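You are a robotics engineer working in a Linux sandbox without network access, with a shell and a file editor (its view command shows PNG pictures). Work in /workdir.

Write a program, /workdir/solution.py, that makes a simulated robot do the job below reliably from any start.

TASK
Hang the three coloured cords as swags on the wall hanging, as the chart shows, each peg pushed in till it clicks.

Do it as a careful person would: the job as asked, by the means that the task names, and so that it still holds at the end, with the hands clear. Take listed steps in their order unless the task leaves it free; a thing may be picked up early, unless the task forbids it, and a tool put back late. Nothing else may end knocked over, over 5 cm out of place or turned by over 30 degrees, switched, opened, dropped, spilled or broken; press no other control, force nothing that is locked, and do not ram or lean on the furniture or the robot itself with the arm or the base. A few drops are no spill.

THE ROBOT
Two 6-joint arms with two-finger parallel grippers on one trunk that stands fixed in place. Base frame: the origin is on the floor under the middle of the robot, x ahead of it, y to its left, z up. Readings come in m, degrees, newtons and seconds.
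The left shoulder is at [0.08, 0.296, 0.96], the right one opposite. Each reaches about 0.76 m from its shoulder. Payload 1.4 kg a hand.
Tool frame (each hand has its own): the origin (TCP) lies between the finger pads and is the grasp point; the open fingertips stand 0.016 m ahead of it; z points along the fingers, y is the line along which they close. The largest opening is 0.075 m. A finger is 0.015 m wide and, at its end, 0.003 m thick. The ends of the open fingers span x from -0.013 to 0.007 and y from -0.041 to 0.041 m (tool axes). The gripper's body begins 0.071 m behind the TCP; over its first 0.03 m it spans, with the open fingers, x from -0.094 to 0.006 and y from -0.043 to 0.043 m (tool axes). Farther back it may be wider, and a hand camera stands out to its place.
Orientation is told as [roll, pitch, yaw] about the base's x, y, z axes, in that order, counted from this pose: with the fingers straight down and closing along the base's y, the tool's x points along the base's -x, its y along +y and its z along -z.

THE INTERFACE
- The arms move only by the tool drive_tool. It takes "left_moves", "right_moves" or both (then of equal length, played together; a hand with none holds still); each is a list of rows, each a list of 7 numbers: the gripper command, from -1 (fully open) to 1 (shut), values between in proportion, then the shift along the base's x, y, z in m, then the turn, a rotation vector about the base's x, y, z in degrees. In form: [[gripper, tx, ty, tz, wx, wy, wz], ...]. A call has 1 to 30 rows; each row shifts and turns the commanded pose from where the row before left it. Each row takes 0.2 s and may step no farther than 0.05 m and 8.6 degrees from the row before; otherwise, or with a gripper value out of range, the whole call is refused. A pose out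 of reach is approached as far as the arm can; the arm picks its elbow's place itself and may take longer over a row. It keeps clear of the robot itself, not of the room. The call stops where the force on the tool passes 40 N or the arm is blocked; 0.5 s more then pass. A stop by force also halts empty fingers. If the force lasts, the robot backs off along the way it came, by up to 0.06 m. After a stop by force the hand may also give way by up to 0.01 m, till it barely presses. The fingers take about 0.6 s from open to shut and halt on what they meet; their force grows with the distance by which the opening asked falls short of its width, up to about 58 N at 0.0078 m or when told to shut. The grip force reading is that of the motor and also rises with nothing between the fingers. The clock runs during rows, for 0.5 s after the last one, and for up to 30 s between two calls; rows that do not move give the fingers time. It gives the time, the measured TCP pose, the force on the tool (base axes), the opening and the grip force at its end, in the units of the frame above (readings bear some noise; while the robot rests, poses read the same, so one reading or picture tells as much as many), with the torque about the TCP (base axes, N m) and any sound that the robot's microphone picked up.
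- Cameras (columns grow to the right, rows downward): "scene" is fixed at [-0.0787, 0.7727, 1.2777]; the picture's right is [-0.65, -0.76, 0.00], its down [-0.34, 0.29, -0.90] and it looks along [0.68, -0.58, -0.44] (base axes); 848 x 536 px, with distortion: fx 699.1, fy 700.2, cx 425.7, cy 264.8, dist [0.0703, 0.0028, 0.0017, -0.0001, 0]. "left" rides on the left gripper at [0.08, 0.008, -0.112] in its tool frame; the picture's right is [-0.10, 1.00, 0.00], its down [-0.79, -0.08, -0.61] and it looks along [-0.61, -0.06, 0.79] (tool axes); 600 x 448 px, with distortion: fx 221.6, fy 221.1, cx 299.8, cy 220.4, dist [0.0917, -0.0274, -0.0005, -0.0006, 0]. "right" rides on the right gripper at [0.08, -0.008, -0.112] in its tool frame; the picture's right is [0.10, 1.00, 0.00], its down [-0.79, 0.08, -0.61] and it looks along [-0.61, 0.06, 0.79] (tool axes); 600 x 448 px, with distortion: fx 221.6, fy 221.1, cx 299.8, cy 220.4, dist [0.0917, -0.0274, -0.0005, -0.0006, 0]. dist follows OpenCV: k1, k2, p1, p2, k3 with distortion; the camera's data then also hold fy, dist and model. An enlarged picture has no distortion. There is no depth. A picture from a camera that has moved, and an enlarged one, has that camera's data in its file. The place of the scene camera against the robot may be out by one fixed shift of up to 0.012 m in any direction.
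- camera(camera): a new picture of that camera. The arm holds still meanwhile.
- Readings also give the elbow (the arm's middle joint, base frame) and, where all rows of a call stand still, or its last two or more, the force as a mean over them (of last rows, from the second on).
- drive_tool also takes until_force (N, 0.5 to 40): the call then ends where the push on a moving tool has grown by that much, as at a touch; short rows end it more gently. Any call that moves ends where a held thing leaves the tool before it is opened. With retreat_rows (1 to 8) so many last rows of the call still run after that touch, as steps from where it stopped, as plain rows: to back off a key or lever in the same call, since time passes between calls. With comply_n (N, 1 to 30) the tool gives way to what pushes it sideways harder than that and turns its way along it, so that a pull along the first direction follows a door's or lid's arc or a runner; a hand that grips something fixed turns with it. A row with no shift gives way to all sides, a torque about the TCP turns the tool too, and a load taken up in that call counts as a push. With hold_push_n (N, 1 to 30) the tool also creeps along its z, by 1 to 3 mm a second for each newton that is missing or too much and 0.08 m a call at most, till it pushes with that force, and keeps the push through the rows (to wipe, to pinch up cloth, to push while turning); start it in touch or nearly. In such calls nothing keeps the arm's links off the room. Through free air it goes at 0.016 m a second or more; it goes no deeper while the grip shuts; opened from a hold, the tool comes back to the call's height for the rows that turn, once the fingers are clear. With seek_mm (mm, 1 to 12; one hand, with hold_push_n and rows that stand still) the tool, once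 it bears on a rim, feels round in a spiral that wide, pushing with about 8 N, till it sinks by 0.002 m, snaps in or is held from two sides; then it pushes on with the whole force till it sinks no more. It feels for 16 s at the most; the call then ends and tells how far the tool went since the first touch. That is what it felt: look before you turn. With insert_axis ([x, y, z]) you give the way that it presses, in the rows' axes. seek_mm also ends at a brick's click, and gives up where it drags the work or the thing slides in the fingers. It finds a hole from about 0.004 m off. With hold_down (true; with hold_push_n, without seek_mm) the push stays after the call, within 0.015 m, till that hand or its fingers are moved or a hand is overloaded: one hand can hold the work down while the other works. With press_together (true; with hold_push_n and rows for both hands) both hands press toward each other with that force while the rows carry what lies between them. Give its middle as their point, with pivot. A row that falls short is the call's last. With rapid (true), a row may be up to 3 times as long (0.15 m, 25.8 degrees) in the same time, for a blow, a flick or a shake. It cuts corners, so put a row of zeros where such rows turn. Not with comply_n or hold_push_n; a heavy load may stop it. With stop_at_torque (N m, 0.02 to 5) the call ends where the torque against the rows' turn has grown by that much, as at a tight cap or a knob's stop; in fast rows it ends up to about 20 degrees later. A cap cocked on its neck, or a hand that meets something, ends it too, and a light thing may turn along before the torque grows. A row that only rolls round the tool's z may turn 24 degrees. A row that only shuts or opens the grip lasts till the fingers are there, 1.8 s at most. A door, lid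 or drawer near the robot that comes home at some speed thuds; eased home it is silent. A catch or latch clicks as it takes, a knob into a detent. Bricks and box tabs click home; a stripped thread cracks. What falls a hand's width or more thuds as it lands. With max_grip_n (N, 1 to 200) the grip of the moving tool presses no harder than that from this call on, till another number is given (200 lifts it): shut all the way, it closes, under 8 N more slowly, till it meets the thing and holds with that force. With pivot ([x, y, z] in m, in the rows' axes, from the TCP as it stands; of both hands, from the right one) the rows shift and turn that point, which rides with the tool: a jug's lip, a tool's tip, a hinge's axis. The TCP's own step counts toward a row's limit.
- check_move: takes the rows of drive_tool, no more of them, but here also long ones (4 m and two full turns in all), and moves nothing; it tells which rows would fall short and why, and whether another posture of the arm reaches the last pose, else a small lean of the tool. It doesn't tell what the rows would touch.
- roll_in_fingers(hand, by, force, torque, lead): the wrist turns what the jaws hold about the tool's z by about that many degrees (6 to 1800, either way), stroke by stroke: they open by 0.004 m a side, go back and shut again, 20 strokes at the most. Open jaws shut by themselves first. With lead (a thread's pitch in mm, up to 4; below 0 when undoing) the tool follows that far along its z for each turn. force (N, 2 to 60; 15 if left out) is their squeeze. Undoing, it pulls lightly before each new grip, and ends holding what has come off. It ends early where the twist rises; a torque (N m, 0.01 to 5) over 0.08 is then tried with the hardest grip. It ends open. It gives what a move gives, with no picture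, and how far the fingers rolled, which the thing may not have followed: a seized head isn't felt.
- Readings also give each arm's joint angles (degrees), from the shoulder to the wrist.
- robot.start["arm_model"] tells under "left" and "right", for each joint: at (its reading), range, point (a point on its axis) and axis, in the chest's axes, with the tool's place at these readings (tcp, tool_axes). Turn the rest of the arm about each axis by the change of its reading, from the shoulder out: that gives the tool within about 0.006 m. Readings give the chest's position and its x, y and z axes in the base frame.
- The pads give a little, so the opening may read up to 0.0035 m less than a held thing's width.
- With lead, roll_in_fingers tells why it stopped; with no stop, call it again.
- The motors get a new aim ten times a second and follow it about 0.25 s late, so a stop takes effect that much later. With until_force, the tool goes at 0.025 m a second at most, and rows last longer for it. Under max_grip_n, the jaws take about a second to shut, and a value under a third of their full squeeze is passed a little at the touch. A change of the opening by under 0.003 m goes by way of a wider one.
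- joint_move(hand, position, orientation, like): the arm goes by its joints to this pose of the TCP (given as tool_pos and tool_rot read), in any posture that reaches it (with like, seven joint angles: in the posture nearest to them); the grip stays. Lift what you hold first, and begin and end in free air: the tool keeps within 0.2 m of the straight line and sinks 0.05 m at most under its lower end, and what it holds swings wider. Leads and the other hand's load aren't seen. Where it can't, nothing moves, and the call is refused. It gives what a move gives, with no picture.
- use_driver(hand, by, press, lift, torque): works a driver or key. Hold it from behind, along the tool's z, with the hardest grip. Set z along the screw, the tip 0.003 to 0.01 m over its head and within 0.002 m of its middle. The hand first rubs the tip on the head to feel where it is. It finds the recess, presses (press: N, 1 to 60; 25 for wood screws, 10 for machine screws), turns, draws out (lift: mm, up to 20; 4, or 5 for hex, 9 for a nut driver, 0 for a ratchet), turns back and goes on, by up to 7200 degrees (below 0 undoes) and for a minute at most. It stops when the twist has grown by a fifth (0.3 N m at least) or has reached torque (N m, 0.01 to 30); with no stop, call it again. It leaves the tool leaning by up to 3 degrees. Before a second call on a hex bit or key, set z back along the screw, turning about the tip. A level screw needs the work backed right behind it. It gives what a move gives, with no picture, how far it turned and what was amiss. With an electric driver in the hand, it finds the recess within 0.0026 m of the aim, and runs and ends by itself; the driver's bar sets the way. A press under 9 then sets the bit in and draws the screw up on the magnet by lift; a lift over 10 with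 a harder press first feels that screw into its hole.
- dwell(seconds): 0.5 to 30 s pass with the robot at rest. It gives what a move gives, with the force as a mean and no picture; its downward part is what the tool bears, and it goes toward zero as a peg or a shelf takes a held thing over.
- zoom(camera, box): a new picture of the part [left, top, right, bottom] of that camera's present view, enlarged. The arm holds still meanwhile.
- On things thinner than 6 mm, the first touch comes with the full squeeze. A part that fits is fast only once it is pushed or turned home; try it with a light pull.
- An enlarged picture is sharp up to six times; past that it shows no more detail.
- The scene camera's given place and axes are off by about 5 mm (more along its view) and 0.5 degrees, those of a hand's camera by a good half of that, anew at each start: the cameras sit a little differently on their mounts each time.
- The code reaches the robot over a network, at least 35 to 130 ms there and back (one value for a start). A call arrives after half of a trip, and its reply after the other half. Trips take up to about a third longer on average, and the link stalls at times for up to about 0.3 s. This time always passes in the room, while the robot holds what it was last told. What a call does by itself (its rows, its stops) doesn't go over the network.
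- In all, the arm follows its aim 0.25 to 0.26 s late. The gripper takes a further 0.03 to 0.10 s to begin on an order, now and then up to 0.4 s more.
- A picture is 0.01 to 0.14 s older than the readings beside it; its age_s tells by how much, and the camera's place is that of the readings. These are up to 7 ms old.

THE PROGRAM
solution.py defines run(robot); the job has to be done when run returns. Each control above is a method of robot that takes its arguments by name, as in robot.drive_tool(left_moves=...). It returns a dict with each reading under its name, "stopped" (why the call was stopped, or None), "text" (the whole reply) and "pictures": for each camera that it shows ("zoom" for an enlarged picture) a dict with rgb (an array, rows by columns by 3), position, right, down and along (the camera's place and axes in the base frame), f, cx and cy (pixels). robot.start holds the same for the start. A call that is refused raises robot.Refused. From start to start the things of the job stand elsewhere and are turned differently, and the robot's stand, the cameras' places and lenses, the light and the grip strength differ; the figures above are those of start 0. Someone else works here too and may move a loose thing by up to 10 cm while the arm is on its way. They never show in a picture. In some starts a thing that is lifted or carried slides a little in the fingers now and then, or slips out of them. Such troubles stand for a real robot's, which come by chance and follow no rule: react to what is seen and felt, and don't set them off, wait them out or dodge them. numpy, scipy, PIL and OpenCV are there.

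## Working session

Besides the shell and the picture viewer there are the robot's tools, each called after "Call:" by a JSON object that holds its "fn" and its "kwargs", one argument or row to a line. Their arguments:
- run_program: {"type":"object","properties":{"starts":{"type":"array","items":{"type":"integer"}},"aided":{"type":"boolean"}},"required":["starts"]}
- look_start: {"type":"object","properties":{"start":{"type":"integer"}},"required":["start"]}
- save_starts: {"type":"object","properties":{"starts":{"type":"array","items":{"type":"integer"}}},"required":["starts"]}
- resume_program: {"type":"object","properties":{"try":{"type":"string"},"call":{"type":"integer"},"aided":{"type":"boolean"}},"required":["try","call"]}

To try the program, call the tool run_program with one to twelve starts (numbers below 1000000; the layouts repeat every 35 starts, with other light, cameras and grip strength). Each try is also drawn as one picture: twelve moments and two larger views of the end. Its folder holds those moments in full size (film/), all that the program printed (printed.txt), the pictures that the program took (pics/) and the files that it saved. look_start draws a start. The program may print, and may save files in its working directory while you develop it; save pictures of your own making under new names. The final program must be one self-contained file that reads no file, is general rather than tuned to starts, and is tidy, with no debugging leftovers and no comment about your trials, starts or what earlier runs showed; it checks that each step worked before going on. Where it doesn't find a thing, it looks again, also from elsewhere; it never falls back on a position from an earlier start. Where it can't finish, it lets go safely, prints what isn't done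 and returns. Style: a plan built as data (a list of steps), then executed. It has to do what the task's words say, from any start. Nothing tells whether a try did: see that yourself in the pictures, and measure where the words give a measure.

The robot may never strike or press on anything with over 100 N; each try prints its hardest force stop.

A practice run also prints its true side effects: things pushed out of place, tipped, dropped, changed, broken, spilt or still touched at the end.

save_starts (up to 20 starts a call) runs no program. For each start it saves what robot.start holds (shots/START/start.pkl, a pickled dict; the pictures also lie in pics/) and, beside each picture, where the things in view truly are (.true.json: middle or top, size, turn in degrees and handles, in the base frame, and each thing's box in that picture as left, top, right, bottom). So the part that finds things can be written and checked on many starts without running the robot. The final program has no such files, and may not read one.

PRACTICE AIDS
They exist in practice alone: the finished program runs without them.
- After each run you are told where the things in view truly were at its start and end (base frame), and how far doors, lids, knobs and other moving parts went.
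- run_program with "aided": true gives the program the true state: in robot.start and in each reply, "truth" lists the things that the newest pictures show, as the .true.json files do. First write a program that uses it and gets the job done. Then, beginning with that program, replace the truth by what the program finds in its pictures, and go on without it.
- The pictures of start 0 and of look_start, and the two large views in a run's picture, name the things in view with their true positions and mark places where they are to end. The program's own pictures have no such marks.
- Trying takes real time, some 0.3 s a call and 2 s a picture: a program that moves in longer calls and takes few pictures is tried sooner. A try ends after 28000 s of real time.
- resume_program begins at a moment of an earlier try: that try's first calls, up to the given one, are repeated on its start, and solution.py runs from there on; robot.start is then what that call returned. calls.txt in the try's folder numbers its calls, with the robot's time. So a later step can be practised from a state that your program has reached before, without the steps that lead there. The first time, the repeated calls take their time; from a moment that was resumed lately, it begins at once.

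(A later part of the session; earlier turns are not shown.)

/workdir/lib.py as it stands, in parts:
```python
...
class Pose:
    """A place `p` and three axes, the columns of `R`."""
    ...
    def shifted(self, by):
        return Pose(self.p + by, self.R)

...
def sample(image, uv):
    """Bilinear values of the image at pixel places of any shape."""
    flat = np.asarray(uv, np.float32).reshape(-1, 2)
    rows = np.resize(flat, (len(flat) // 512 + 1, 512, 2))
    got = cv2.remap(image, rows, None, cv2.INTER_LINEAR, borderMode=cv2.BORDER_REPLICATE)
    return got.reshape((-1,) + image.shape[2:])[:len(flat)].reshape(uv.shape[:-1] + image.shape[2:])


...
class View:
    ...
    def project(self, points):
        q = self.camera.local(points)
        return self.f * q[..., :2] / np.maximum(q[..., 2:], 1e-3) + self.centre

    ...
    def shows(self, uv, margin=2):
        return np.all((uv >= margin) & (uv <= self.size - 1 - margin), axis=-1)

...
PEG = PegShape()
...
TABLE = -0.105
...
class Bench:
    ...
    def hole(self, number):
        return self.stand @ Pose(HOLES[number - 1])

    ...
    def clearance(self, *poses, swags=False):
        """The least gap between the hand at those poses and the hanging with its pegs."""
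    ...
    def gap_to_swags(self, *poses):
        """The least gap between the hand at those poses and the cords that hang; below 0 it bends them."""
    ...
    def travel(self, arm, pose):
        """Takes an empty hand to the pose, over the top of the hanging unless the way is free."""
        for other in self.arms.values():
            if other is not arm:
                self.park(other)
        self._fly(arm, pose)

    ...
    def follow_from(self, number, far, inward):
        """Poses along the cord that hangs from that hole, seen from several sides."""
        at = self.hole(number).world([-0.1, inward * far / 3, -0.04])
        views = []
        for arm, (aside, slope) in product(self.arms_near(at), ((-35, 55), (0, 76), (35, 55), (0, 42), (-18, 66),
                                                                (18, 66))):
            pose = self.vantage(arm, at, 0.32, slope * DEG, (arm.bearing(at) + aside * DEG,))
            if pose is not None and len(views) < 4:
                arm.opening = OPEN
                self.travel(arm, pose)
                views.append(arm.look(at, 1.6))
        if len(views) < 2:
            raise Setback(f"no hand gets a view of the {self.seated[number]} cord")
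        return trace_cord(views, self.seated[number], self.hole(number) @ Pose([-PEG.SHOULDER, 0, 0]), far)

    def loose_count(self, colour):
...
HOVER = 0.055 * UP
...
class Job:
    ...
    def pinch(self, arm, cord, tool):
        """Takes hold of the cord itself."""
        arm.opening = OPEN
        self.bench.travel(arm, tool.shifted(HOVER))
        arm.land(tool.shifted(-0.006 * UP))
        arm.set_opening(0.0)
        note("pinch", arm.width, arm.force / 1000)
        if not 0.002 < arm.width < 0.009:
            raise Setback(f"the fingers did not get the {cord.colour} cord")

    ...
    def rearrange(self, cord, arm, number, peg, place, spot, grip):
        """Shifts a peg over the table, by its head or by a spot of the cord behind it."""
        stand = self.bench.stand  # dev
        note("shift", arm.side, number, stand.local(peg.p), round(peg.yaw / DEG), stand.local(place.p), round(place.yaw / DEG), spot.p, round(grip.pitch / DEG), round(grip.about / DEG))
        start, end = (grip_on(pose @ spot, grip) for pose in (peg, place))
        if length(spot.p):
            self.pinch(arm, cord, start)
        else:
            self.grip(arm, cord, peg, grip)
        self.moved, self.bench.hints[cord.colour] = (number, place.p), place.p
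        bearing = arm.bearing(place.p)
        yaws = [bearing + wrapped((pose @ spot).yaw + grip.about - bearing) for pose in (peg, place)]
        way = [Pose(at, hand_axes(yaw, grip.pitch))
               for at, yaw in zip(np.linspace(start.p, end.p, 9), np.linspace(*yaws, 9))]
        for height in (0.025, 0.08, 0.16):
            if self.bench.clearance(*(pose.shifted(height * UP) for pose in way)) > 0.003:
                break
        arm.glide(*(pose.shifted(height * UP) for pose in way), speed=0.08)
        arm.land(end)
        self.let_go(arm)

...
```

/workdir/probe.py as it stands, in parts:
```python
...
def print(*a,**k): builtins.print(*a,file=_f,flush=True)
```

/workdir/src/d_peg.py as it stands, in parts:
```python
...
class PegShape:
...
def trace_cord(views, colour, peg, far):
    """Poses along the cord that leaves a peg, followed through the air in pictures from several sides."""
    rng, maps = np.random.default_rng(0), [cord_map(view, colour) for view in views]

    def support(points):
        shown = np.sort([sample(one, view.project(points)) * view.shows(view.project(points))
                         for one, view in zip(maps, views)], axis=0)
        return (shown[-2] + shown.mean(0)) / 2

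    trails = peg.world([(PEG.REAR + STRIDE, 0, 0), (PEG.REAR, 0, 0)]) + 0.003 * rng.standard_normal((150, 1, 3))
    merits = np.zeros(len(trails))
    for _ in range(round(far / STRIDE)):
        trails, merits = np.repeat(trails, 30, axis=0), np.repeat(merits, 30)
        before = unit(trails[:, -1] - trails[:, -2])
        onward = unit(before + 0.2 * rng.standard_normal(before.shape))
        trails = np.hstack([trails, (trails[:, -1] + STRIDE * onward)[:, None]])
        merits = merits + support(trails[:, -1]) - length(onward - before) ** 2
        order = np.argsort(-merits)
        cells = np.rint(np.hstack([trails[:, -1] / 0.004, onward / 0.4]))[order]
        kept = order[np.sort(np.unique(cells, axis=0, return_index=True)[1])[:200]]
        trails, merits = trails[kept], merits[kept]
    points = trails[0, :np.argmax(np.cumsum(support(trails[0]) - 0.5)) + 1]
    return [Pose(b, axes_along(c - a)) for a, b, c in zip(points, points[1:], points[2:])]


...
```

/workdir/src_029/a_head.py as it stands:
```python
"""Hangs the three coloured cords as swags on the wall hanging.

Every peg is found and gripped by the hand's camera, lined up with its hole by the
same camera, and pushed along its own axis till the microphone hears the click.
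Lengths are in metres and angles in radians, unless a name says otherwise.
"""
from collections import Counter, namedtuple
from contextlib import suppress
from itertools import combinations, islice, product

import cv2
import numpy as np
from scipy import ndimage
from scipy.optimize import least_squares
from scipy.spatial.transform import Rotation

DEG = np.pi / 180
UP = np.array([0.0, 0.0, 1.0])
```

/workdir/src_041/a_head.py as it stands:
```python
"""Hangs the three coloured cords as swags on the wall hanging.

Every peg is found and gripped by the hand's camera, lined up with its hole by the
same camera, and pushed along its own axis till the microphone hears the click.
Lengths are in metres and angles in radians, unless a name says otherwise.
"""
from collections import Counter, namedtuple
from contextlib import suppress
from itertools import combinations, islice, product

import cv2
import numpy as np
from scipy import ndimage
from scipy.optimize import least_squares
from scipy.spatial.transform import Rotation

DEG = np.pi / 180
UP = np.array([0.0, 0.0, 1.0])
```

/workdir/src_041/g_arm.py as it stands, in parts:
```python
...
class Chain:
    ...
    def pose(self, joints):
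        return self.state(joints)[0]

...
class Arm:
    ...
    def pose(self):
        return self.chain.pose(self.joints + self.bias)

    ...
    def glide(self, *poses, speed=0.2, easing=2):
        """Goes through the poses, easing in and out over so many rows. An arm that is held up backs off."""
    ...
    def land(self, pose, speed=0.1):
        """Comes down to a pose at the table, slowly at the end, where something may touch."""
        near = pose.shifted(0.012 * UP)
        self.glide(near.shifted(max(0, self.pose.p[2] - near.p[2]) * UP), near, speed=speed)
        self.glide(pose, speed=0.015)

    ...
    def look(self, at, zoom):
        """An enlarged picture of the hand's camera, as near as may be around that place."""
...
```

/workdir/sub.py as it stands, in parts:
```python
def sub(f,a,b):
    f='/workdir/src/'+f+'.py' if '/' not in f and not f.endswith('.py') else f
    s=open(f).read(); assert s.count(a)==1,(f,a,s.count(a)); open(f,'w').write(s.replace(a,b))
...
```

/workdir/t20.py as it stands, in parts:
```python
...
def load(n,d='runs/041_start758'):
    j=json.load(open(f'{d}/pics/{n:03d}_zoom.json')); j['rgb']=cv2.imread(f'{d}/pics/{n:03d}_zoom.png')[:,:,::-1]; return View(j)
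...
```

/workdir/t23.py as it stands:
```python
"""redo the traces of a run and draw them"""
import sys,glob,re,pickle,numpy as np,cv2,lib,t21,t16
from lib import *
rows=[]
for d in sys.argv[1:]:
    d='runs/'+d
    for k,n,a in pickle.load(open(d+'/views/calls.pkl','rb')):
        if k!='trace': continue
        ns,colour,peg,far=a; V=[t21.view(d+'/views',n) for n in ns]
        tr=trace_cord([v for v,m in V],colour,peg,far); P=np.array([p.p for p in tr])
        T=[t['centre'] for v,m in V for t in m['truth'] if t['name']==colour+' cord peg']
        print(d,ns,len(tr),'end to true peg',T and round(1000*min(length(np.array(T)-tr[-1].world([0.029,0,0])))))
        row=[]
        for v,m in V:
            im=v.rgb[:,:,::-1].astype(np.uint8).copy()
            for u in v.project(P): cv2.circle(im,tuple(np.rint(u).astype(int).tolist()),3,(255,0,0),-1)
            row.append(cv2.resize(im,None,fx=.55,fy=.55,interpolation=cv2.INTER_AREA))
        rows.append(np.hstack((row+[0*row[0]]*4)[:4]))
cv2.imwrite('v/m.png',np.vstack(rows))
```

Call:
{"fn": "run_program", "kwargs": {
  "starts": [714,723,732,729,701,708],
  "aided": true
}}

```text
start 714: the program ran to its end; ended at 717 s after 417 calls; force stops 0; side effects: none; picture: runs/044_start714/film.png
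truly, at the start (base frame, m): orange swag cord middle [0.408, 0.587, 0.725]; orange cord peg middle [0.487, 0.605, 0.73], turned -108.0 degrees; orange cord peg middle [0.461, 0.525, 0.73], turned -108.0 degrees; green swag cord middle [0.557, -0.09, 0.725]; green cord peg middle [0.622, -0.14, 0.73], turned -97.0 degrees; yellow swag cord middle [0.287, -0.042, 0.719]; yellow cord peg middle [0.345, 0.052, 0.73], turned -70.0 degrees; yellow cord peg middle [0.392, -0.076, 0.73], turned -70.0 degrees; brown kit mailer left front ear middle [0.373, -0.466, 0.721], turned to -0.0 degrees (shut 90.0, open 0.0); brown kit mailer left inner wall middle [0.455, -0.393, 0.721], turned to 0.0 degrees (shut 90.0, open 0.0); brown kit mailer left wall top middle [0.455, -0.425, 0.721], turned to 0.0 degrees (shut 90.0, open 0.0); brown kit mailer left outer wall middle [0.455, -0.457, 0.721], turned to -0.0 degrees (shut 90.0, open 0.0); brown kit mailer front wall middle [0.372, -0.58, 0.721], turned to 0.0 degrees (shut 90.0, open 0.0); bead tin middle [0.535, -0.31, 0.73], turned -90.0 degrees; brown kit mailer left back ear middle [0.537, -0.466, 0.721], turned to 0.0 degrees (shut 90.0, open 0.0); brown kit mailer middle [0.455, -0.58, 0.721], turned -90.0 degrees
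truly, at the end (base frame, m): orange swag cord middle [0.395, 0.3, 0.811]; orange cord peg middle [0.457, 0.364, 0.825], turned -90.0 degrees; orange cord peg middle [0.457, 0.232, 0.825], turned -90.0 degrees; green swag cord middle [0.394, 0.121, 0.811]; green cord peg middle [0.457, 0.188, 0.825], turned -90.0 degrees; green cord peg middle [0.457, 0.056, 0.825], turned -90.0 degrees; yellow swag cord middle [0.385, 0.207, 0.811]; yellow cord peg middle [0.457, 0.32, 0.825], turned -90.0 degrees; yellow cord peg middle [0.457, 0.1, 0.825], turned -90.0 degrees; brown kit mailer left front ear middle [0.373, -0.466, 0.721], turned to -0.0 degrees (shut 90.0, open 0.0); brown kit mailer front wall middle [0.372, -0.58, 0.721], turned to 0.0 degrees (shut 90.0, open 0.0); brown kit mailer left outer wall middle [0.455, -0.457, 0.721], turned to -0.0 degrees (shut 90.0, open 0.0); brown kit mailer left wall top middle [0.455, -0.425, 0.721], turned to 0.0 degrees (shut 90.0, open 0.0); brown kit mailer left inner wall middle [0.455, -0.393, 0.721], turned to 0.0 degrees (shut 90.0, open 0.0); brown kit mailer middle [0.455, -0.58, 0.721], turned -90.0 degrees; brown kit mailer right front ear middle [0.373, -0.694, 0.721], turned to -0.0 degrees (shut 90.0, open 0.0)
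truly, parts that move: brown kit mailer left front ear turns from 90 (shut) to 0 (open) degrees: -0 at the start, -0 to -0 on the way, -0 at the end; brown kit mailer left inner wall turns from 90 (shut) to 0 (open) degrees: 0 at the start, 0 to 0 on the way, 0 at the end; brown kit mailer left wall top turns from 90 (shut) to 0 (open) degrees: 0 at the start, 0 to 0 on the way, 0 at the end; brown kit mailer left outer wall turns from 90 (shut) to 0 (open) degrees: -0 at the start, -0 to -0 on the way, -0 at the end; brown kit mailer front wall turns from 90 (shut) to 0 (open) degrees: 0 at the start, 0 to 0 on the way, 0 at the end; brown kit mailer left back ear turns from 90 (shut) to 0 (open) degrees: 0 at the start, 0 to 0 on the way, 0 at the end; brown kit mailer right front ear turns from 90 (shut) to 0 (open) degrees: -0 at the start, -0 to -0 on the way, -0 at the end; brown kit mailer left lid wing turns from 90 (shut) to 0 (open) degrees: 0 at the start, 0 to 0 on the way, 0 at the end
hang the first end of the orange cord: slip 2 0.93
hang the second end of the green cord: slip 3 0.82
hang the second end of the yellow cord: no loose yellow peg is to be seen
hang the second end of the yellow cord: no loose yellow peg is to be seen
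hang the second end of the yellow cord: the left arm fell short of [0.3  0.1  0.76]
All three swags hang, and every peg has clicked.

start 723: the program ran to its end; ended at 998 s after 557 calls; force stops 1, the hardest at 42 N; side effects: none; picture: runs/044_start723/film.png
truly, at the start (base frame, m): orange swag cord middle [0.523, 0.273, 0.725]; orange cord peg middle [0.585, 0.326, 0.73], turned -80.0 degrees; orange cord peg middle [0.6, 0.244, 0.73], turned -80.0 degrees; green swag cord middle [0.607, -0.338, 0.725]; green cord peg middle [0.687, -0.323, 0.73], turned -110.0 degrees; green cord peg middle [0.658, -0.402, 0.73], turned -110.0 degrees; yellow swag cord middle [0.469, -0.236, 0.731]; yellow cord peg middle [0.576, -0.196, 0.73], turned -126.0 degrees; yellow cord peg middle [0.495, -0.305, 0.73], turned -126.0 degrees; brown kit mailer left inner wall middle [0.455, -0.643, 0.721], turned to 0.0 degrees (shut 90.0, open 0.0); brown kit mailer left front ear middle [0.373, -0.716, 0.721], turned to -0.0 degrees (shut 90.0, open 0.0); brown kit mailer left wall top middle [0.455, -0.675, 0.721], turned to 0.0 degrees (shut 90.0, open 0.0); bead tin middle [0.535, -0.56, 0.73], turned -90.0 degrees; brown kit mailer left outer wall middle [0.455, -0.707, 0.721], turned to -0.0 degrees (shut 90.0, open 0.0)
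truly, at the end (base frame, m): orange swag cord middle [0.393, 0.046, 0.814]; orange cord peg middle [0.457, 0.114, 0.825], turned -89.0 degrees; orange cord peg middle [0.457, -0.018, 0.825], turned -90.0 degrees; green swag cord middle [0.398, -0.127, 0.805]; green cord peg middle [0.457, -0.062, 0.825], turned -90.0 degrees; green cord peg middle [0.456, -0.194, 0.825], turned -90.0 degrees; yellow swag cord middle [0.331, -0.146, 0.735]; yellow cord peg middle [0.28, -0.128, 0.598], turned 108.0 degrees; yellow cord peg middle [0.456, -0.15, 0.825], turned -91.0 degrees; brown kit mailer left inner wall middle [0.455, -0.643, 0.721], turned to 0.0 degrees (shut 90.0, open 0.0); bead tin middle [0.535, -0.56, 0.73], turned -90.0 degrees; brown kit mailer left wall top middle [0.455, -0.675, 0.721], turned to 0.0 degrees (shut 90.0, open 0.0); brown kit mailer left front ear middle [0.373, -0.716, 0.721], turned to -0.0 degrees (shut 90.0, open 0.0); brown kit mailer left outer wall middle [0.455, -0.707, 0.721], turned to -0.0 degrees (shut 90.0, open 0.0)
truly, parts that move: brown kit mailer left inner wall turns from 90 (shut) to 0 (open) degrees: 0 at the start, 0 to 0 on the way, 0 at the end; brown kit mailer left front ear turns from 90 (shut) to 0 (open) degrees: -0 at the start, -0 to -0 on the way, -0 at the end; brown kit mailer left wall top turns from 90 (shut) to 0 (open) degrees: 0 at the start, 0 to 0 on the way, 0 at the end; brown kit mailer left outer wall turns from 90 (shut) to 0 (open) degrees: -0 at the start, -0 to -0 on the way, -0 at the end; brown kit mailer left lid wing turns from 90 (shut) to 0 (open) degrees: 0 at the start, 0 to 0 on the way, 0 at the end; brown kit mailer left back ear turns from 90 (shut) to 0 (open) degrees: 0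 at the start, 0 to 0 on the way, 0 at the end
hang the first end of the orange cord: slip 2 0.92
hang the first end of the green cord: slip 2 0.76
hang the second end of the yellow cord: no loose yellow peg is to be seen
hang the second end of the yellow cord: no loose yellow peg is to be seen
hang the second end of the yellow cord: stopped in row 14 (right hand): the force on the tool passed its limit
hang the second end of the yellow cord: no loose yellow peg is to be seen
finish the yellow cord: no loose yellow peg is to be seen
finish the yellow cord: the right arm fell short of [ 0.37 -0.19  0.75]
finish the yellow cord: no loose yellow peg is to be seen
finish the yellow cord: no loose yellow peg is to be seen
check the swags: the right arm fell short of [ 0.37 -0.19  0.76]
check the swags: no loose yellow peg is to be seen
Not done: the yellow peg is not in hole 2

start 732: the program ran to its end; ended at 738 s after 450 calls; force stops 0; side effects: none; picture: runs/044_start732/film.png
truly, at the start (base frame, m): orange swag cord middle [0.336, 0.423, 0.725]; orange cord peg middle [0.417, 0.433, 0.73], turned -114.0 degrees; orange cord peg middle [0.383, 0.356, 0.73], turned -114.0 degrees; green swag cord middle [0.525, -0.234, 0.725]; green cord peg middle [0.601, -0.204, 0.73], turned -99.0 degrees; green cord peg middle [0.587, -0.287, 0.73], turned -99.0 degrees; yellow swag cord middle [0.334, -0.252, 0.724]; yellow cord peg middle [0.374, -0.148, 0.73], turned -59.0 degrees; yellow cord peg middle [0.444, -0.265, 0.73], turned -59.0 degrees; brown kit mailer left front ear middle [0.373, -0.616, 0.721], turned to -0.0 degrees (shut 90.0, open 0.0); brown kit mailer left inner wall middle [0.455, -0.543, 0.721], turned to 0.0 degrees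 (shut 90.0, open 0.0); brown kit mailer left wall top middle [0.455, -0.575, 0.721], turned to 0.0 degrees (shut 90.0, open 0.0); brown kit mailer left outer wall middle [0.455, -0.607, 0.721], turned to -0.0 degrees (shut 90.0, open 0.0); bead tin middle [0.535, -0.46, 0.73], turned -90.0 degrees; brown kit mailer front wall middle [0.372, -0.73, 0.721], turned to 0.0 degrees (shut 90.0, open 0.0); brown kit mailer middle [0.455, -0.73, 0.721], turned -90.0 degrees
truly, at the end (base frame, m): orange swag cord middle [0.407, 0.148, 0.798]; orange cord peg middle [0.457, 0.214, 0.825], turned -90.0 degrees; orange cord peg middle [0.457, 0.082, 0.825], turned -90.0 degrees; green swag cord middle [0.393, 0.202, 0.775]; green cord peg middle [0.386, 0.099, 0.745], turned 119.0 degrees; green cord peg middle [0.393, 0.317, 0.732], turned 25.0 degrees; yellow swag cord middle [0.406, 0.07, 0.802]; yellow cord peg middle [0.457, 0.17, 0.825], turned -89.0 degrees; yellow cord peg middle [0.455, -0.05, 0.825], turned -91.0 degrees; brown kit mailer left front ear middle [0.373, -0.616, 0.721], turned to -0.0 degrees (shut 90.0, open 0.0); brown kit mailer left inner wall middle [0.455, -0.543, 0.721], turned to 0.0 degrees (shut 90.0, open 0.0); brown kit mailer left wall top middle [0.455, -0.575, 0.721], turned to 0.0 degrees (shut 90.0, open 0.0); brown kit mailer left outer wall middle [0.455, -0.607, 0.721], turned to -0.0 degrees (shut 90.0, open 0.0); bead tin middle [0.535, -0.46, 0.73], turned -90.0 degrees; brown kit mailer front wall middle [0.372, -0.73, 0.721], turned to 0.0 degrees (shut 90.0, open 0.0); brown kit mailer left back ear middle [0.537, -0.616, 0.721], turned to 0.0 degrees (shut 90.0, open 0.0)
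truly, parts that move: brown kit mailer left front ear turns from 90 (shut) to 0 (open) degrees: -0 at the start, -0 to -0 on the way, -0 at the end; brown kit mailer left inner wall turns from 90 (shut) to 0 (open) degrees: 0 at the start, 0 to 0 on the way, 0 at the end; brown kit mailer left wall top turns from 90 (shut) to 0 (open) degrees: 0 at the start, 0 to 0 on the way, 0 at the end; brown kit mailer left outer wall turns from 90 (shut) to 0 (open) degrees: -0 at the start, -0 to -0 on the way, -0 at the end; brown kit mailer front wall turns from 90 (shut) to 0 (open) degrees: 0 at the start, 0 to 0 on the way, 0 at the end; brown kit mailer left back ear turns from 90 (shut) to 0 (open) degrees: 0 at the start, 0 to 0 on the way, 0 at the end; brown kit mailer left lid wing turns from 90 (shut) to 0 (open) degrees: 0 at the start, 0 to 0 on the way, 0 at the end
hang the second end of the orange cord: slip 3 0.86
hang the second end of the green cord: slip 3 0.79
hang the second end of the yellow cord: no loose yellow peg is to be seen
hang the second end of the yellow cord: no loose yellow peg is to be seen
hang the second end of the yellow cord: the left arm fell short of [0.32 0.04 0.76]
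check the swags: the left arm finds no way past [0.38 0.3  0.95]
check the swags: the left arm finds no way past [0.38 0.3  0.95]
Not done: the green peg is not in hole 5; the green peg is not in hole 8

start 729: the program ran to its end; ended at 535 s after 357 calls; force stops 0; side effects: none; picture: runs/044_start729/film.png
truly, at the start (base frame, m): orange swag cord middle [0.54, 0.387, 0.725]; orange cord peg middle [0.616, 0.417, 0.73], turned -99.0 degrees; orange cord peg middle [0.603, 0.334, 0.73], turned -99.0 degrees; green swag cord middle [0.616, -0.177, 0.725]; green cord peg middle [0.697, -0.165, 0.73], turned -113.0 degrees; green cord peg middle [0.664, -0.243, 0.73], turned -113.0 degrees; yellow swag cord middle [0.326, -0.22, 0.724]; yellow cord peg middle [0.374, -0.12, 0.73], turned -63.0 degrees; yellow cord peg middle [0.436, -0.241, 0.73], turned -63.0 degrees; brown kit mailer left front ear middle [0.373, -0.566, 0.721], turned to -0.0 degrees (shut 90.0, open 0.0); brown kit mailer left inner wall middle [0.455, -0.493, 0.721], turned to 0.0 degrees (shut 90.0, open 0.0); brown kit mailer left wall top middle [0.455, -0.525, 0.721], turned to 0.0 degrees (shut 90.0, open 0.0); brown kit mailer left outer wall middle [0.455, -0.557, 0.721], turned to -0.0 degrees (shut 90.0, open 0.0); bead tin middle [0.535, -0.41, 0.73], turned -90.0 degrees; brown kit mailer front wall middle [0.372, -0.68, 0.721], turned to 0.0 degrees (shut 90.0, open 0.0); brown kit mailer left back ear middle [0.537, -0.566, 0.721], turned to 0.0 degrees (shut 90.0, open 0.0)
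truly, at the end (base frame, m): orange swag cord middle [0.395, 0.197, 0.809]; orange cord peg middle [0.457, 0.264, 0.825], turned -89.0 degrees; orange cord peg middle [0.457, 0.132, 0.825], turned -90.0 degrees; green swag cord middle [0.395, 0.02, 0.811]; green cord peg middle [0.457, 0.088, 0.825], turned -90.0 degrees; green cord peg middle [0.457, -0.044, 0.825], turned -90.0 degrees; yellow swag cord middle [0.385, 0.108, 0.81]; yellow cord peg middle [0.457, 0.22, 0.825], turned -90.0 degrees; yellow cord peg middle [0.457, 0.0, 0.825], turned -90.0 degrees; brown kit mailer left front ear middle [0.373, -0.566, 0.721], turned to -0.0 degrees (shut 90.0, open 0.0); brown kit mailer left inner wall middle [0.455, -0.493, 0.721], turned to 0.0 degrees (shut 90.0, open 0.0); brown kit mailer left wall top middle [0.455, -0.525, 0.721], turned to 0.0 degrees (shut 90.0, open 0.0); brown kit mailer left outer wall middle [0.455, -0.557, 0.721], turned to -0.0 degrees (shut 90.0, open 0.0); brown kit mailer front wall middle [0.372, -0.68, 0.721], turned to 0.0 degrees (shut 90.0, open 0.0); bead tin middle [0.535, -0.41, 0.73], turned -90.0 degrees; brown kit mailer left back ear middle [0.537, -0.566, 0.721], turned to 0.0 degrees (shut 90.0, open 0.0)
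truly, parts that move: brown kit mailer left front ear turns from 90 (shut) to 0 (open) degrees: -0 at the start, -0 to -0 on the way, -0 at the end; brown kit mailer left inner wall turns from 90 (shut) to 0 (open) degrees: 0 at the start, 0 to 0 on the way, 0 at the end; brown kit mailer left wall top turns from 90 (shut) to 0 (open) degrees: 0 at the start, 0 to 0 on the way, 0 at the end; brown kit mailer left outer wall turns from 90 (shut) to 0 (open) degrees: -0 at the start, -0 to -0 on the way, -0 at the end; brown kit mailer front wall turns from 90 (shut) to 0 (open) degrees: 0 at the start, 0 to 0 on the way, 0 at the end; brown kit mailer left back ear turns from 90 (shut) to 0 (open) degrees: 0 at the start, 0 to 0 on the way, 0 at the end; brown kit mailer left lid wing turns from 90 (shut) to 0 (open) degrees: 0 at the start, 0 to 0 on the way, 0 at the end
hang the first end of the orange cord: slip 2 0.84
hang the second end of the green cord: slip 3 0.82
hang the second end of the yellow cord: slip 3 0.82
All three swags hang, and every peg has clicked.

start 701: the program ran to its end; ended at 482 s after 314 calls; force stops 0; side effects: none; picture: runs/044_start701/film.png
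truly, at the start (base frame, m): orange swag cord middle [0.355, 0.354, 0.725]; orange cord peg middle [0.437, 0.348, 0.73], turned -125.0 degrees; orange cord peg middle [0.389, 0.279, 0.73], turned -125.0 degrees; green swag cord middle [0.598, -0.254, 0.725]; green cord peg middle [0.646, -0.188, 0.73], turned -67.0 degrees; green cord peg middle [0.679, -0.265, 0.73], turned -67.0 degrees; yellow swag cord middle [0.278, -0.142, 0.719]; yellow cord peg middle [0.361, -0.068, 0.73], turned -86.0 degrees; yellow cord peg middle [0.37, -0.204, 0.73], turned -86.0 degrees; brown kit mailer left front ear middle [0.373, -0.566, 0.721], turned to -0.0 degrees (shut 90.0, open 0.0); brown kit mailer left inner wall middle [0.455, -0.493, 0.721], turned to 0.0 degrees (shut 90.0, open 0.0); brown kit mailer left wall top middle [0.455, -0.525, 0.721], turned to 0.0 degrees (shut 90.0, open 0.0); brown kit mailer left outer wall middle [0.455, -0.557, 0.721], turned to -0.0 degrees (shut 90.0, open 0.0); brown kit mailer front wall middle [0.372, -0.68, 0.721], turned to 0.0 degrees (shut 90.0, open 0.0); bead tin middle [0.535, -0.41, 0.73], turned -90.0 degrees; brown kit mailer left back ear middle [0.537, -0.566, 0.721], turned to 0.0 degrees (shut 90.0, open 0.0)
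truly, at the end (base frame, m): orange swag cord middle [0.395, 0.199, 0.811]; orange cord peg middle [0.457, 0.264, 0.825], turned -90.0 degrees; orange cord peg middle [0.457, 0.132, 0.825], turned -90.0 degrees; green swag cord middle [0.406, 0.023, 0.818]; green cord peg middle [0.457, 0.088, 0.825], turned -90.0 degrees; green cord peg middle [0.457, -0.044, 0.825], turned -90.0 degrees; yellow swag cord middle [0.389, 0.119, 0.816]; yellow cord peg middle [0.457, 0.22, 0.825], turned -90.0 degrees; yellow cord peg middle [0.457, 0.0, 0.825], turned 91.0 degrees; brown kit mailer left front ear middle [0.373, -0.566, 0.721], turned to -0.0 degrees (shut 90.0, open 0.0); brown kit mailer left inner wall middle [0.455, -0.493, 0.721], turned to 0.0 degrees (shut 90.0, open 0.0); brown kit mailer left wall top middle [0.455, -0.525, 0.721], turned to 0.0 degrees (shut 90.0, open 0.0); brown kit mailer left outer wall middle [0.455, -0.557, 0.721], turned to -0.0 degrees (shut 90.0, open 0.0); brown kit mailer front wall middle [0.372, -0.68, 0.721], turned to 0.0 degrees (shut 90.0, open 0.0); brown kit mailer middle [0.455, -0.68, 0.721], turned -90.0 degrees; bead tin middle [0.535, -0.41, 0.73], turned -90.0 degrees
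truly, parts that move: brown kit mailer left front ear turns from 90 (shut) to 0 (open) degrees: -0 at the start, -0 to -0 on the way, -0 at the end; brown kit mailer left inner wall turns from 90 (shut) to 0 (open) degrees: 0 at the start, 0 to 0 on the way, 0 at the end; brown kit mailer left wall top turns from 90 (shut) to 0 (open) degrees: 0 at the start, 0 to 0 on the way, 0 at the end; brown kit mailer left outer wall turns from 90 (shut) to 0 (open) degrees: -0 at the start, -0 to -0 on the way, -0 at the end; brown kit mailer front wall turns from 90 (shut) to 0 (open) degrees: 0 at the start, 0 to 0 on the way, 0 at the end; brown kit mailer left back ear turns from 90 (shut) to 0 (open) degrees: 0 at the start, 0 to 0 on the way, 0 at the end; brown kit mailer left lid wing turns from 90 (shut) to 0 (open) degrees: 0 at the start, 0 to 0 on the way, 0 at the end
hang the second end of the orange cord: slip 3 0.84
hang the second end of the green cord: slip 3 0.86
hang the first end of the yellow cord: slip 2 0.89
hang the second end of the yellow cord: the left arm fell short of [0.38 0.02 0.75]
All three swags hang, and every peg has clicked.

start 708: the program ran to its end; ended at 622 s after 378 calls; force stops 0; side effects: none; picture: runs/044_start708/film.png
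truly, at the start (base frame, m): orange swag cord middle [0.349, 0.456, 0.725]; orange cord peg middle [0.384, 0.53, 0.73], turned -56.0 degrees; orange cord peg middle [0.431, 0.46, 0.73], turned -56.0 degrees; green swag cord middle [0.51, -0.226, 0.725]; green cord peg middle [0.559, -0.16, 0.73], turned -68.0 degrees; green cord peg middle [0.591, -0.238, 0.73], turned -68.0 degrees; yellow swag cord middle [0.304, -0.046, 0.723]; yellow cord peg middle [0.404, 0.002, 0.73], turned -102.0 degrees; yellow cord peg middle [0.376, -0.131, 0.73], turned -102.0 degrees; brown kit mailer left front ear middle [0.373, -0.516, 0.721], turned to -0.0 degrees (shut 90.0, open 0.0); brown kit mailer left inner wall middle [0.455, -0.443, 0.721], turned to 0.0 degrees (shut 90.0, open 0.0); brown kit mailer left wall top middle [0.455, -0.475, 0.721], turned to 0.0 degrees (shut 90.0, open 0.0); brown kit mailer left outer wall middle [0.455, -0.507, 0.721], turned to -0.0 degrees (shut 90.0, open 0.0); brown kit mailer front wall middle [0.372, -0.63, 0.721], turned to 0.0 degrees (shut 90.0, open 0.0); bead tin middle [0.535, -0.36, 0.73], turned -90.0 degrees; brown kit mailer left back ear middle [0.537, -0.516, 0.721], turned to 0.0 degrees (shut 90.0, open 0.0)
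truly, at the end (base frame, m): orange swag cord middle [0.395, 0.25, 0.811]; orange cord peg middle [0.457, 0.314, 0.825], turned -90.0 degrees; orange cord peg middle [0.457, 0.182, 0.825], turned -90.0 degrees; green swag cord middle [0.394, 0.075, 0.812]; green cord peg middle [0.456, 0.138, 0.825], turned -90.0 degrees; green cord peg middle [0.457, 0.006, 0.825], turned -90.0 degrees; yellow swag cord middle [0.385, 0.159, 0.811]; yellow cord peg middle [0.457, 0.27, 0.825], turned -89.0 degrees; yellow cord peg middle [0.457, 0.05, 0.825], turned -90.0 degrees; brown kit mailer left front ear middle [0.373, -0.516, 0.721], turned to -0.0 degrees (shut 90.0, open 0.0); brown kit mailer front wall middle [0.372, -0.63, 0.721], turned to 0.0 degrees (shut 90.0, open 0.0); brown kit mailer left wall top middle [0.455, -0.475, 0.721], turned to 0.0 degrees (shut 90.0, open 0.0); brown kit mailer left outer wall middle [0.455, -0.507, 0.721], turned to -0.0 degrees (shut 90.0, open 0.0); brown kit mailer left inner wall middle [0.455, -0.443, 0.721], turned to 0.0 degrees (shut 90.0, open 0.0); brown kit mailer middle [0.455, -0.63, 0.721], turned -90.0 degrees; brown kit mailer left back ear middle [0.537, -0.516, 0.721], turned to 0.0 degrees (shut 90.0, open 0.0)
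truly, parts that move: brown kit mailer left front ear turns from 90 (shut) to 0 (open) degrees: -0 at the start, -0 to -0 on the way, -0 at the end; brown kit mailer left inner wall turns from 90 (shut) to 0 (open) degrees: 0 at the start, 0 to 0 on the way, 0 at the end; brown kit mailer left wall top turns from 90 (shut) to 0 (open) degrees: 0 at the start, 0 to 0 on the way, 0 at the end; brown kit mailer left outer wall turns from 90 (shut) to 0 (open) degrees: -0 at the start, -0 to -0 on the way, -0 at the end; brown kit mailer front wall turns from 90 (shut) to 0 (open) degrees: 0 at the start, 0 to 0 on the way, 0 at the end; brown kit mailer left back ear turns from 90 (shut) to 0 (open) degrees: 0 at the start, 0 to 0 on the way, 0 at the end
hang the second end of the orange cord: slip 3 0.91
hang the second end of the green cord: slip 3 0.71
hang the second end of the green cord: the right arm fell short of [0.42 0.1  0.73]
hang the second end of the yellow cord: slip 3 0.82
hang the second end of the yellow cord: the yellow cord lies where no hand gets at it
hang the second end of the yellow cord: the yellow cord lies where no hand gets at it
All three swags hang, and every peg has clicked.
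```

```bash
cd /workdir && for s in 714 723 732; do echo == $s; sed -n '/first end of the yellow/,$p' runs/044_start$s/log.txt | grep -E " way | shift |fetch|short|pinch|!!|trail" | grep -v "no loose" | cut -c1-200 | head -11; done; python3 t23.py 044_start714 044_start732 044_start708
```

```text
== 714
   225 338s way 0.51 left 7 [-76.8, -286.3, -97.2] 19 40
   !! EDGE 0.09046043563820395
   !! 256 drive_tool ['heard: snap']
   347 569s trail 60 [-182.4, -127.6, -203.4] [-185.4, -114.6, -165.7] [-181.0, -103.2, -127.8] [-170.7, -100.2, -89.6] [-142.6, -104.2, -62.4] [-110.8, -107.7, -38.5] [-77.4, -108.7, -17.3] [-42.6, -
   347 569s fetch 14.8 left [-163.6, -99.3, -85.0] [-120.4, -102.7, 129.5] [-113.1, -63.7, 129.5] [-129.3, -52.6, 23.5] [-170.6, -109.5, -56.8] -174 84
   351 607s pinch 0.0051 [0.7, -0.3, 6.6]
   356 628s short [24.1, -1.9, 9.0] [44.7, 31.3, 116.3, 30.0, 93.1, -49.4] [45.9, 32.5, 116.9, 32.4, 90.2, -48.6] [3.6, 1.7, 1.9]
   !! PRINT 357 hang the second end of the yellow cord: the left arm fell short of [0.3  0.1  0.76]
   362 636s way inf left 2 [-44.7, -45.6, -94.5] -11 40
   362 636s shift right 2 [-44.7, -45.6, -94.5] -11 [-100.0, 10.0, -94.5] 14 [-75.7, -15.1, 0.0] 38 0
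   367 652s pinch 0.0035 [-1.0, -0.1, 0.5]
== 723
   231 362s way 0.83 right 7 [23.5, -269.3, -94.7] -39 40
   !! EDGE 0.09157401791603495
   !! 258 drive_tool ['heard: snap']
   337 559s trail 60 [-5.3, -167.5, -225.0] [-28.9, -159.2, -193.9] [-53.6, -150.6, -163.7] [-75.5, -139.8, -132.0] [-87.7, -131.2, -95.1] [-96.2, -121.5, -57.3] [-80.8, -116.5, -24.1] [-45.8, -109.6,
   337 559s fetch 9.37 right [-70.8, -144.4, -150.5] [-70.8, -144.4, 108.7] [-127.0, -39.0, 108.7] [-127.0, -39.0, 5.7] [-178.2, -82.2, -64.0] 171 -92
   !! 338 drive_tool ['stopped in row 14 (right hand): the force on the tool passed its limit at 42 N (the readings are from after the stop); the commanded pose is now the measured one']
   !! PRINT 338 hang the second end of the yellow cord: stopped in row 14 (right hand): the force on the tool passed its limit at 42 N (the readings are from after the stop); the commanded pose is now
   418 726s trail 60 [-0.0, -169.5, -223.4] [-17.8, -160.2, -188.8] [-40.8, -150.8, -157.6] [-64.6, -141.2, -127.0] [-83.4, -131.4, -93.1] [-97.8, -119.9, -57.9] [-82.9, -114.7, -23.5] [-46.3, -109.1,
   418 726s fetch 11.27 right [-76.7, -139.5, -121.7] [-76.7, -139.5, 129.7] [-110.0, -70.6, 129.7] [-127.8, -58.3, 23.7] [-175.9, -114.5, -56.5] 180 -78
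   419 735s short [15.3, 9.3, 20.9] [31.1, 22.0, 152.0, -49.4, 112.7, 18.2] [30.0, 24.7, 152.8, -48.5, 111.0, 18.9] [-20.4, 0.2, 23.3]
   !! PRINT 420 finish the yellow cord: the right arm fell short of [ 0.37 -0.19  0.75]
== 732
   207 288s way 0.4 right 7 [-25.4, -327.6, -99.0] 31 40
   !! EDGE 0.09455941284349828
   !! 236 drive_tool ['heard: snap']
   319 479s trail 60 [-182.0, -96.5, -208.5] [-183.4, -93.0, -168.7] [-185.9, -93.2, -128.9] [-169.5, -100.2, -93.4] [-140.0, -105.6, -67.7] [-108.7, -111.9, -43.9] [-80.9, -108.0, -15.8] [-44.4, -111
   319 479s fetch 11.7 right [-155.3, -101.8, -78.8] [-95.2, -107.0, 138.1] [-90.1, -81.3, 138.1] [-123.9, -60.1, 31.1] [-158.8, -120.6, -52.7] -47 -103
   324 512s pinch 0.004 [0.9, 0.3, 0.0]
   334 534s way inf left 2 [-105.1, -28.8, -96.4] 166 40
   334 534s shift left 2 [-105.1, -28.8, -96.4] 166 [-100.0, 10.0, -94.5] 30 [-47.0, -8.5, 0.0] 47 180
   339 548s pinch 0.0037 [-1.8, 1.7, 3.3]
   !! 341 drive_tool ['heard: pop, pop']
   341 559s short [60.3, -28.1, 30.4] [31.3, 32.8, 115.6, 4.0, 45.3, -73.8] [31.6, 34.9, 118.3, 15.2, 43.3, -77.8] [4.5, -8.3, 4.0]
runs/044_start714 [341, 343, 345, 347] 60 end to true peg 48
runs/044_start732 [313, 315, 317, 319] 60 end to true peg 20
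runs/044_start708 [313, 315, 317, 319] 60 end to true peg 16
```

View /workdir/v/m.png

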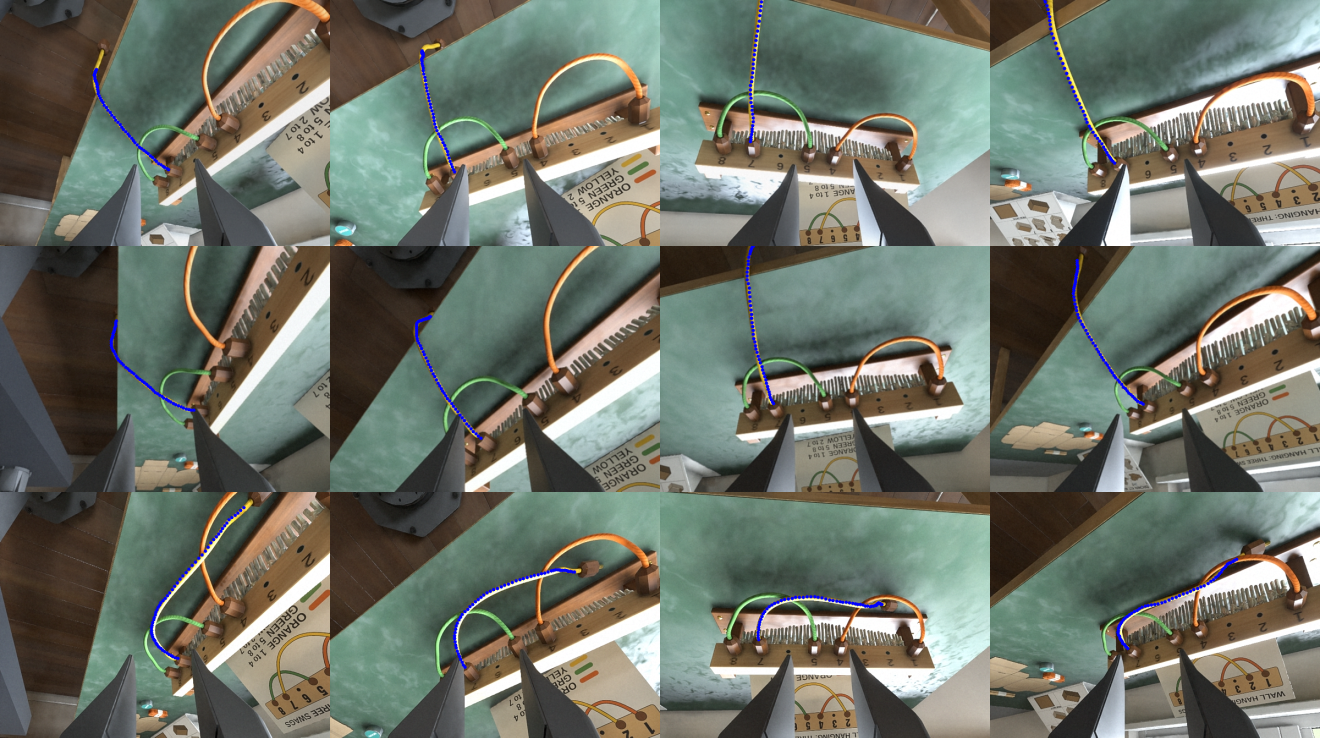

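```bash
cd /workdir && python3 t23.py 044_start723 && python3 - <<'E'
import cv2,pickle,numpy as np
im=cv2.imread('/workdir/v/m.png'); cv2.imwrite('/workdir/v/m.png',im[:246])
for r,ns in (('723',(331,333,335,337)),('714',(341,343,345,347))):
  print([ (lambda m:(m['side'][0],np.round(m['p'],2).tolist()))(pickle.load(open(f'/workdir/runs/044_start{r}/views/{n}.pkl','rb'))) for n in ns])
E
sed -n '/check the swags/,$p' runs/044_start732/log.txt | grep -E " way | shift |fetch|short|pinch|!!" | cut -c1-170 | head; grep -B6 "fell short" runs/044_start70[18]/log.txt | grep -E " way | shift |short|pinch|landed" | cut -c18-210; sed -n 105,113p src/g_arm.py; grep -n "def distance" -A4 src/i_job.py
```

```text
runs/044_start723 [331, 333, 335, 337] 60 end to true peg 205
runs/044_start723 [412, 414, 416, 418] 60 end to true peg 211
runs/044_start723 [504, 506, 508, 510] 60 end to true peg 205
[('r', [0.17, -0.07, 1.04]), ('r', [0.3, -0.1, 1.04]), ('r', [0.3, -0.23, 1.04]), ('r', [0.17, -0.21, 1.0])]
[('l', [0.26, 0.35, 1.04]), ('l', [0.3, 0.22, 1.09]), ('l', [0.19, 0.15, 1.04]), ('l', [0.18, 0.26, 0.96])]
   412 668s way inf left 8 [-102.5, 18.2, -88.0] 179 40
   412 668s shift left 8 [-102.5, 18.2, -88.0] 179 [-70.0, 260.0, -88.0] 40 [0.0, 0.0, 0.0] -20 35
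   435 718s way 1.76 left 8 [-73.8, 257.8, -95.2] 94 15
   !! PRINT 435 check the swags: the left arm finds no way past [0.38 0.3  0.95]
   449 731s way 2.74 left 8 [-74.0, 259.3, -94.9] 94 15
   !! PRINT 449 check the swags: the left arm finds no way past [0.38 0.3  0.95]
   !! PRINT 450 Not done: the green peg is not in hole 5; the green peg is not in hole 8
/log.txt-   265 406s way 1.53 left 7 [-109.7, -112.6, -89.0] -125 15
/log.txt-   269 417s short [15.6, -9.3, 21.3] [56.5, 41.9, 112.5, 3.1, 115.0, -82.8] [56.6, 43.6, 113.1, 5.8, 112.3, -83.1] [0.6, 0.7, 4.7]
/log.txt:   !! PRINT 270 hang the second end of the yellow cord: the left arm fell short of [0.38 0.02 0.75]
/log.txt-   174 260s way inf left 8 [-27.8, -63.8, -93.1] 5 40
/log.txt-   174 260s shift right 8 [-27.8, -63.8, -93.1] 5 [-92.0, -107.0, -94.5] -1 [0.0, 0.0, 0.0] 47 20
/log.txt-   179 277s short [5.5, 7.6, 25.1] [52.2, 49.6, 98.0, -14.8, 110.9, 20.0] [52.1, 52.5, 97.7, -14.6, 110.6, 20.0] [-7.2, -7.1, 8.1]
/log.txt:   !! PRINT 180 hang the second end of the green cord: the right arm fell short of [0.42 0.1  0.73]
            self.joints = finer

    def joints_for(self, pose, seed=None):
        true = self.chain.solve(pose, self.joints + self.bias if seed is None else seed + self.bias)
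        if true is None:
            true = self.chain.solve(pose)
        if true is None:
            raise Setback(f"the {self.side} arm cannot reach {np.round(pose.p, 2)}")
        return true - self.bias
284:    def distance(peg, place):
285-        return length(place.p - peg.p) + 0.06 * abs(wrapped(place.yaw - peg.yaw))
286-
287-    def handy_places(self, cord, peg, number):
288-        """Resting places from which an arm can take the peg to its hole, each with a cost.
```

View /workdir/v/m.png

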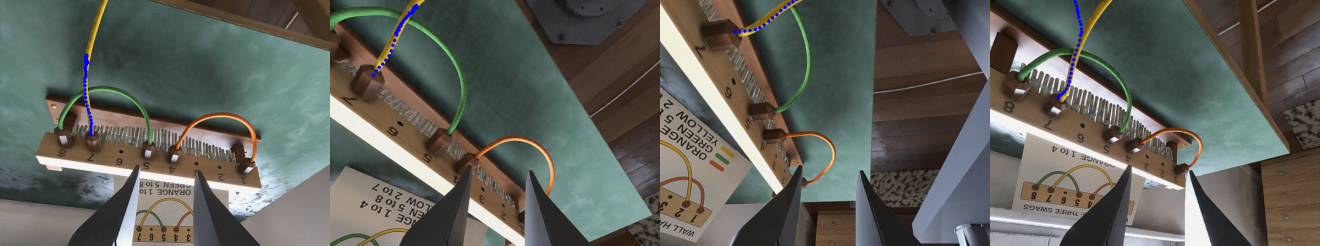

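```bash
cd /workdir && sed -n 141,156p src/g_arm.py; python3 - <<'E'
from sub import *
sub('d_peg','''        shown = np.sort([sample(one, view.project(points)) * view.shows(view.project(points))
                         for one, view in zip(maps, views)], axis=0)
        return (shown[-2] + shown.mean(0)) / 2
''','''        return np.mean([np.where(view.shows(view.project(points)), sample(one, view.project(points)), 0.3)
                        for one, view in zip(maps, views)], axis=0)
''')
sub('d_peg','merits + support(trails[:, -1]) - length','merits + support(trails[:, -1]) ** 2 - length')
sub('d_peg','support(trails[0]) - 0.5))','support(trails[0]) - 0.55))')
sub('h_bench','[-0.1, inward * far / 3, -0.04]','[-0.12, inward * far / 6, -0.04]')
sub('h_bench','views.append(arm.look(at, 1.6))','views.append(arm.look(at, 1.35))')
sub('h_bench','''        return trace_cord(views, self.seated[number], self.hole(number) @ Pose([-PEG.SHOULDER, 0, 0]), far)
''','''        trail = trace_cord(views, self.seated[number], self.hole(number) @ Pose([-PEG.SHOULDER, 0, 0]), far)
        return list(takewhile(lambda spot: spot.p[2] > self.stand.p[2] + TABLE, trail))
''')
sub('h_bench','"""Poses along the cord that hangs from that hole, seen from several sides."""','"""Poses along the cord that hangs from that hole, as far as it stays above the table\'s top."""')
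sub('i_job','''            if self.bench.clearance(*(pose.shifted(height * UP) for pose in way)) > 0.003:
                break
        arm.glide(*(pose.shifted(height * UP) for pose in way), speed=0.08)
''','''            lifted = [pose.shifted(height * UP) for pose in way]
            if self.bench.clearance(*lifted) > 0.003 and self.bench.gap_to_swags(*lifted) > -0.01:
                break
        arm.glide(*lifted, speed=0.08)
''')
sub('i_job','''        self.bench.travel(arm, tool.shifted(HOVER))
        arm.land(tool.shifted(-0.006 * UP))''','''        self.bench.travel(arm, tool.shifted(HOVER))
        arm.land(tool.shifted(-0.006 * UP), 0.04)''')
E
grep -n itertools src/a_head.py; sed -i 's/^from itertools import \(.*\)$/from itertools import \1, takewhile/' src/a_head.py; python3 build.py; python3 t23.py 042_start731 043_start732 044_start714 044_start732 044_start708 044_start723
```

```text
    def bearing(self, point):
        return heading(point - self.chain.points[0])

    def stance(self, bearing, height=0.1, pitch=40 * DEG):
        """A pose high above the table, close to the shoulder."""
        return Pose(Pose.level(self.chain.points[0], bearing).world([0.29, 0, height]), hand_axes(bearing, pitch))

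    def drawn_in(self, pose):
        """The nearest pose of that height in easy reach, toward or away from the shoulder."""
        inward = -turn(self.bearing(pose.p) * UP)[:, 0]
        for by in sorted(np.arange(-0.12, 0.3, 0.02), key=abs):
            if self.reaches(pose.shifted(by * inward), spare=0.012):
                return pose.shifted(by * inward)
        raise Setback(f"the {self.side} arm finds no way past {np.round(pose.p, 2)}")

    def send(self, aims, **options):
9:from itertools import combinations, islice, product
runs/042_start731 [3, 5, 7, 9] 60 end to true peg 4
runs/043_start732 [2, 4, 6, 8] 60 end to true peg 13
runs/044_start714 [341, 343, 345, 347] 60 end to true peg 49
runs/044_start732 [313, 315, 317, 319] 60 end to true peg 20
runs/044_start708 [313, 315, 317, 319] 60 end to true peg 13
runs/044_start723 [331, 333, 335, 337] 60 end to true peg 193
runs/044_start723 [412, 414, 416, 418] 26 end to true peg 138
runs/044_start723 [504, 506, 508, 510] 25 end to true peg 132
```

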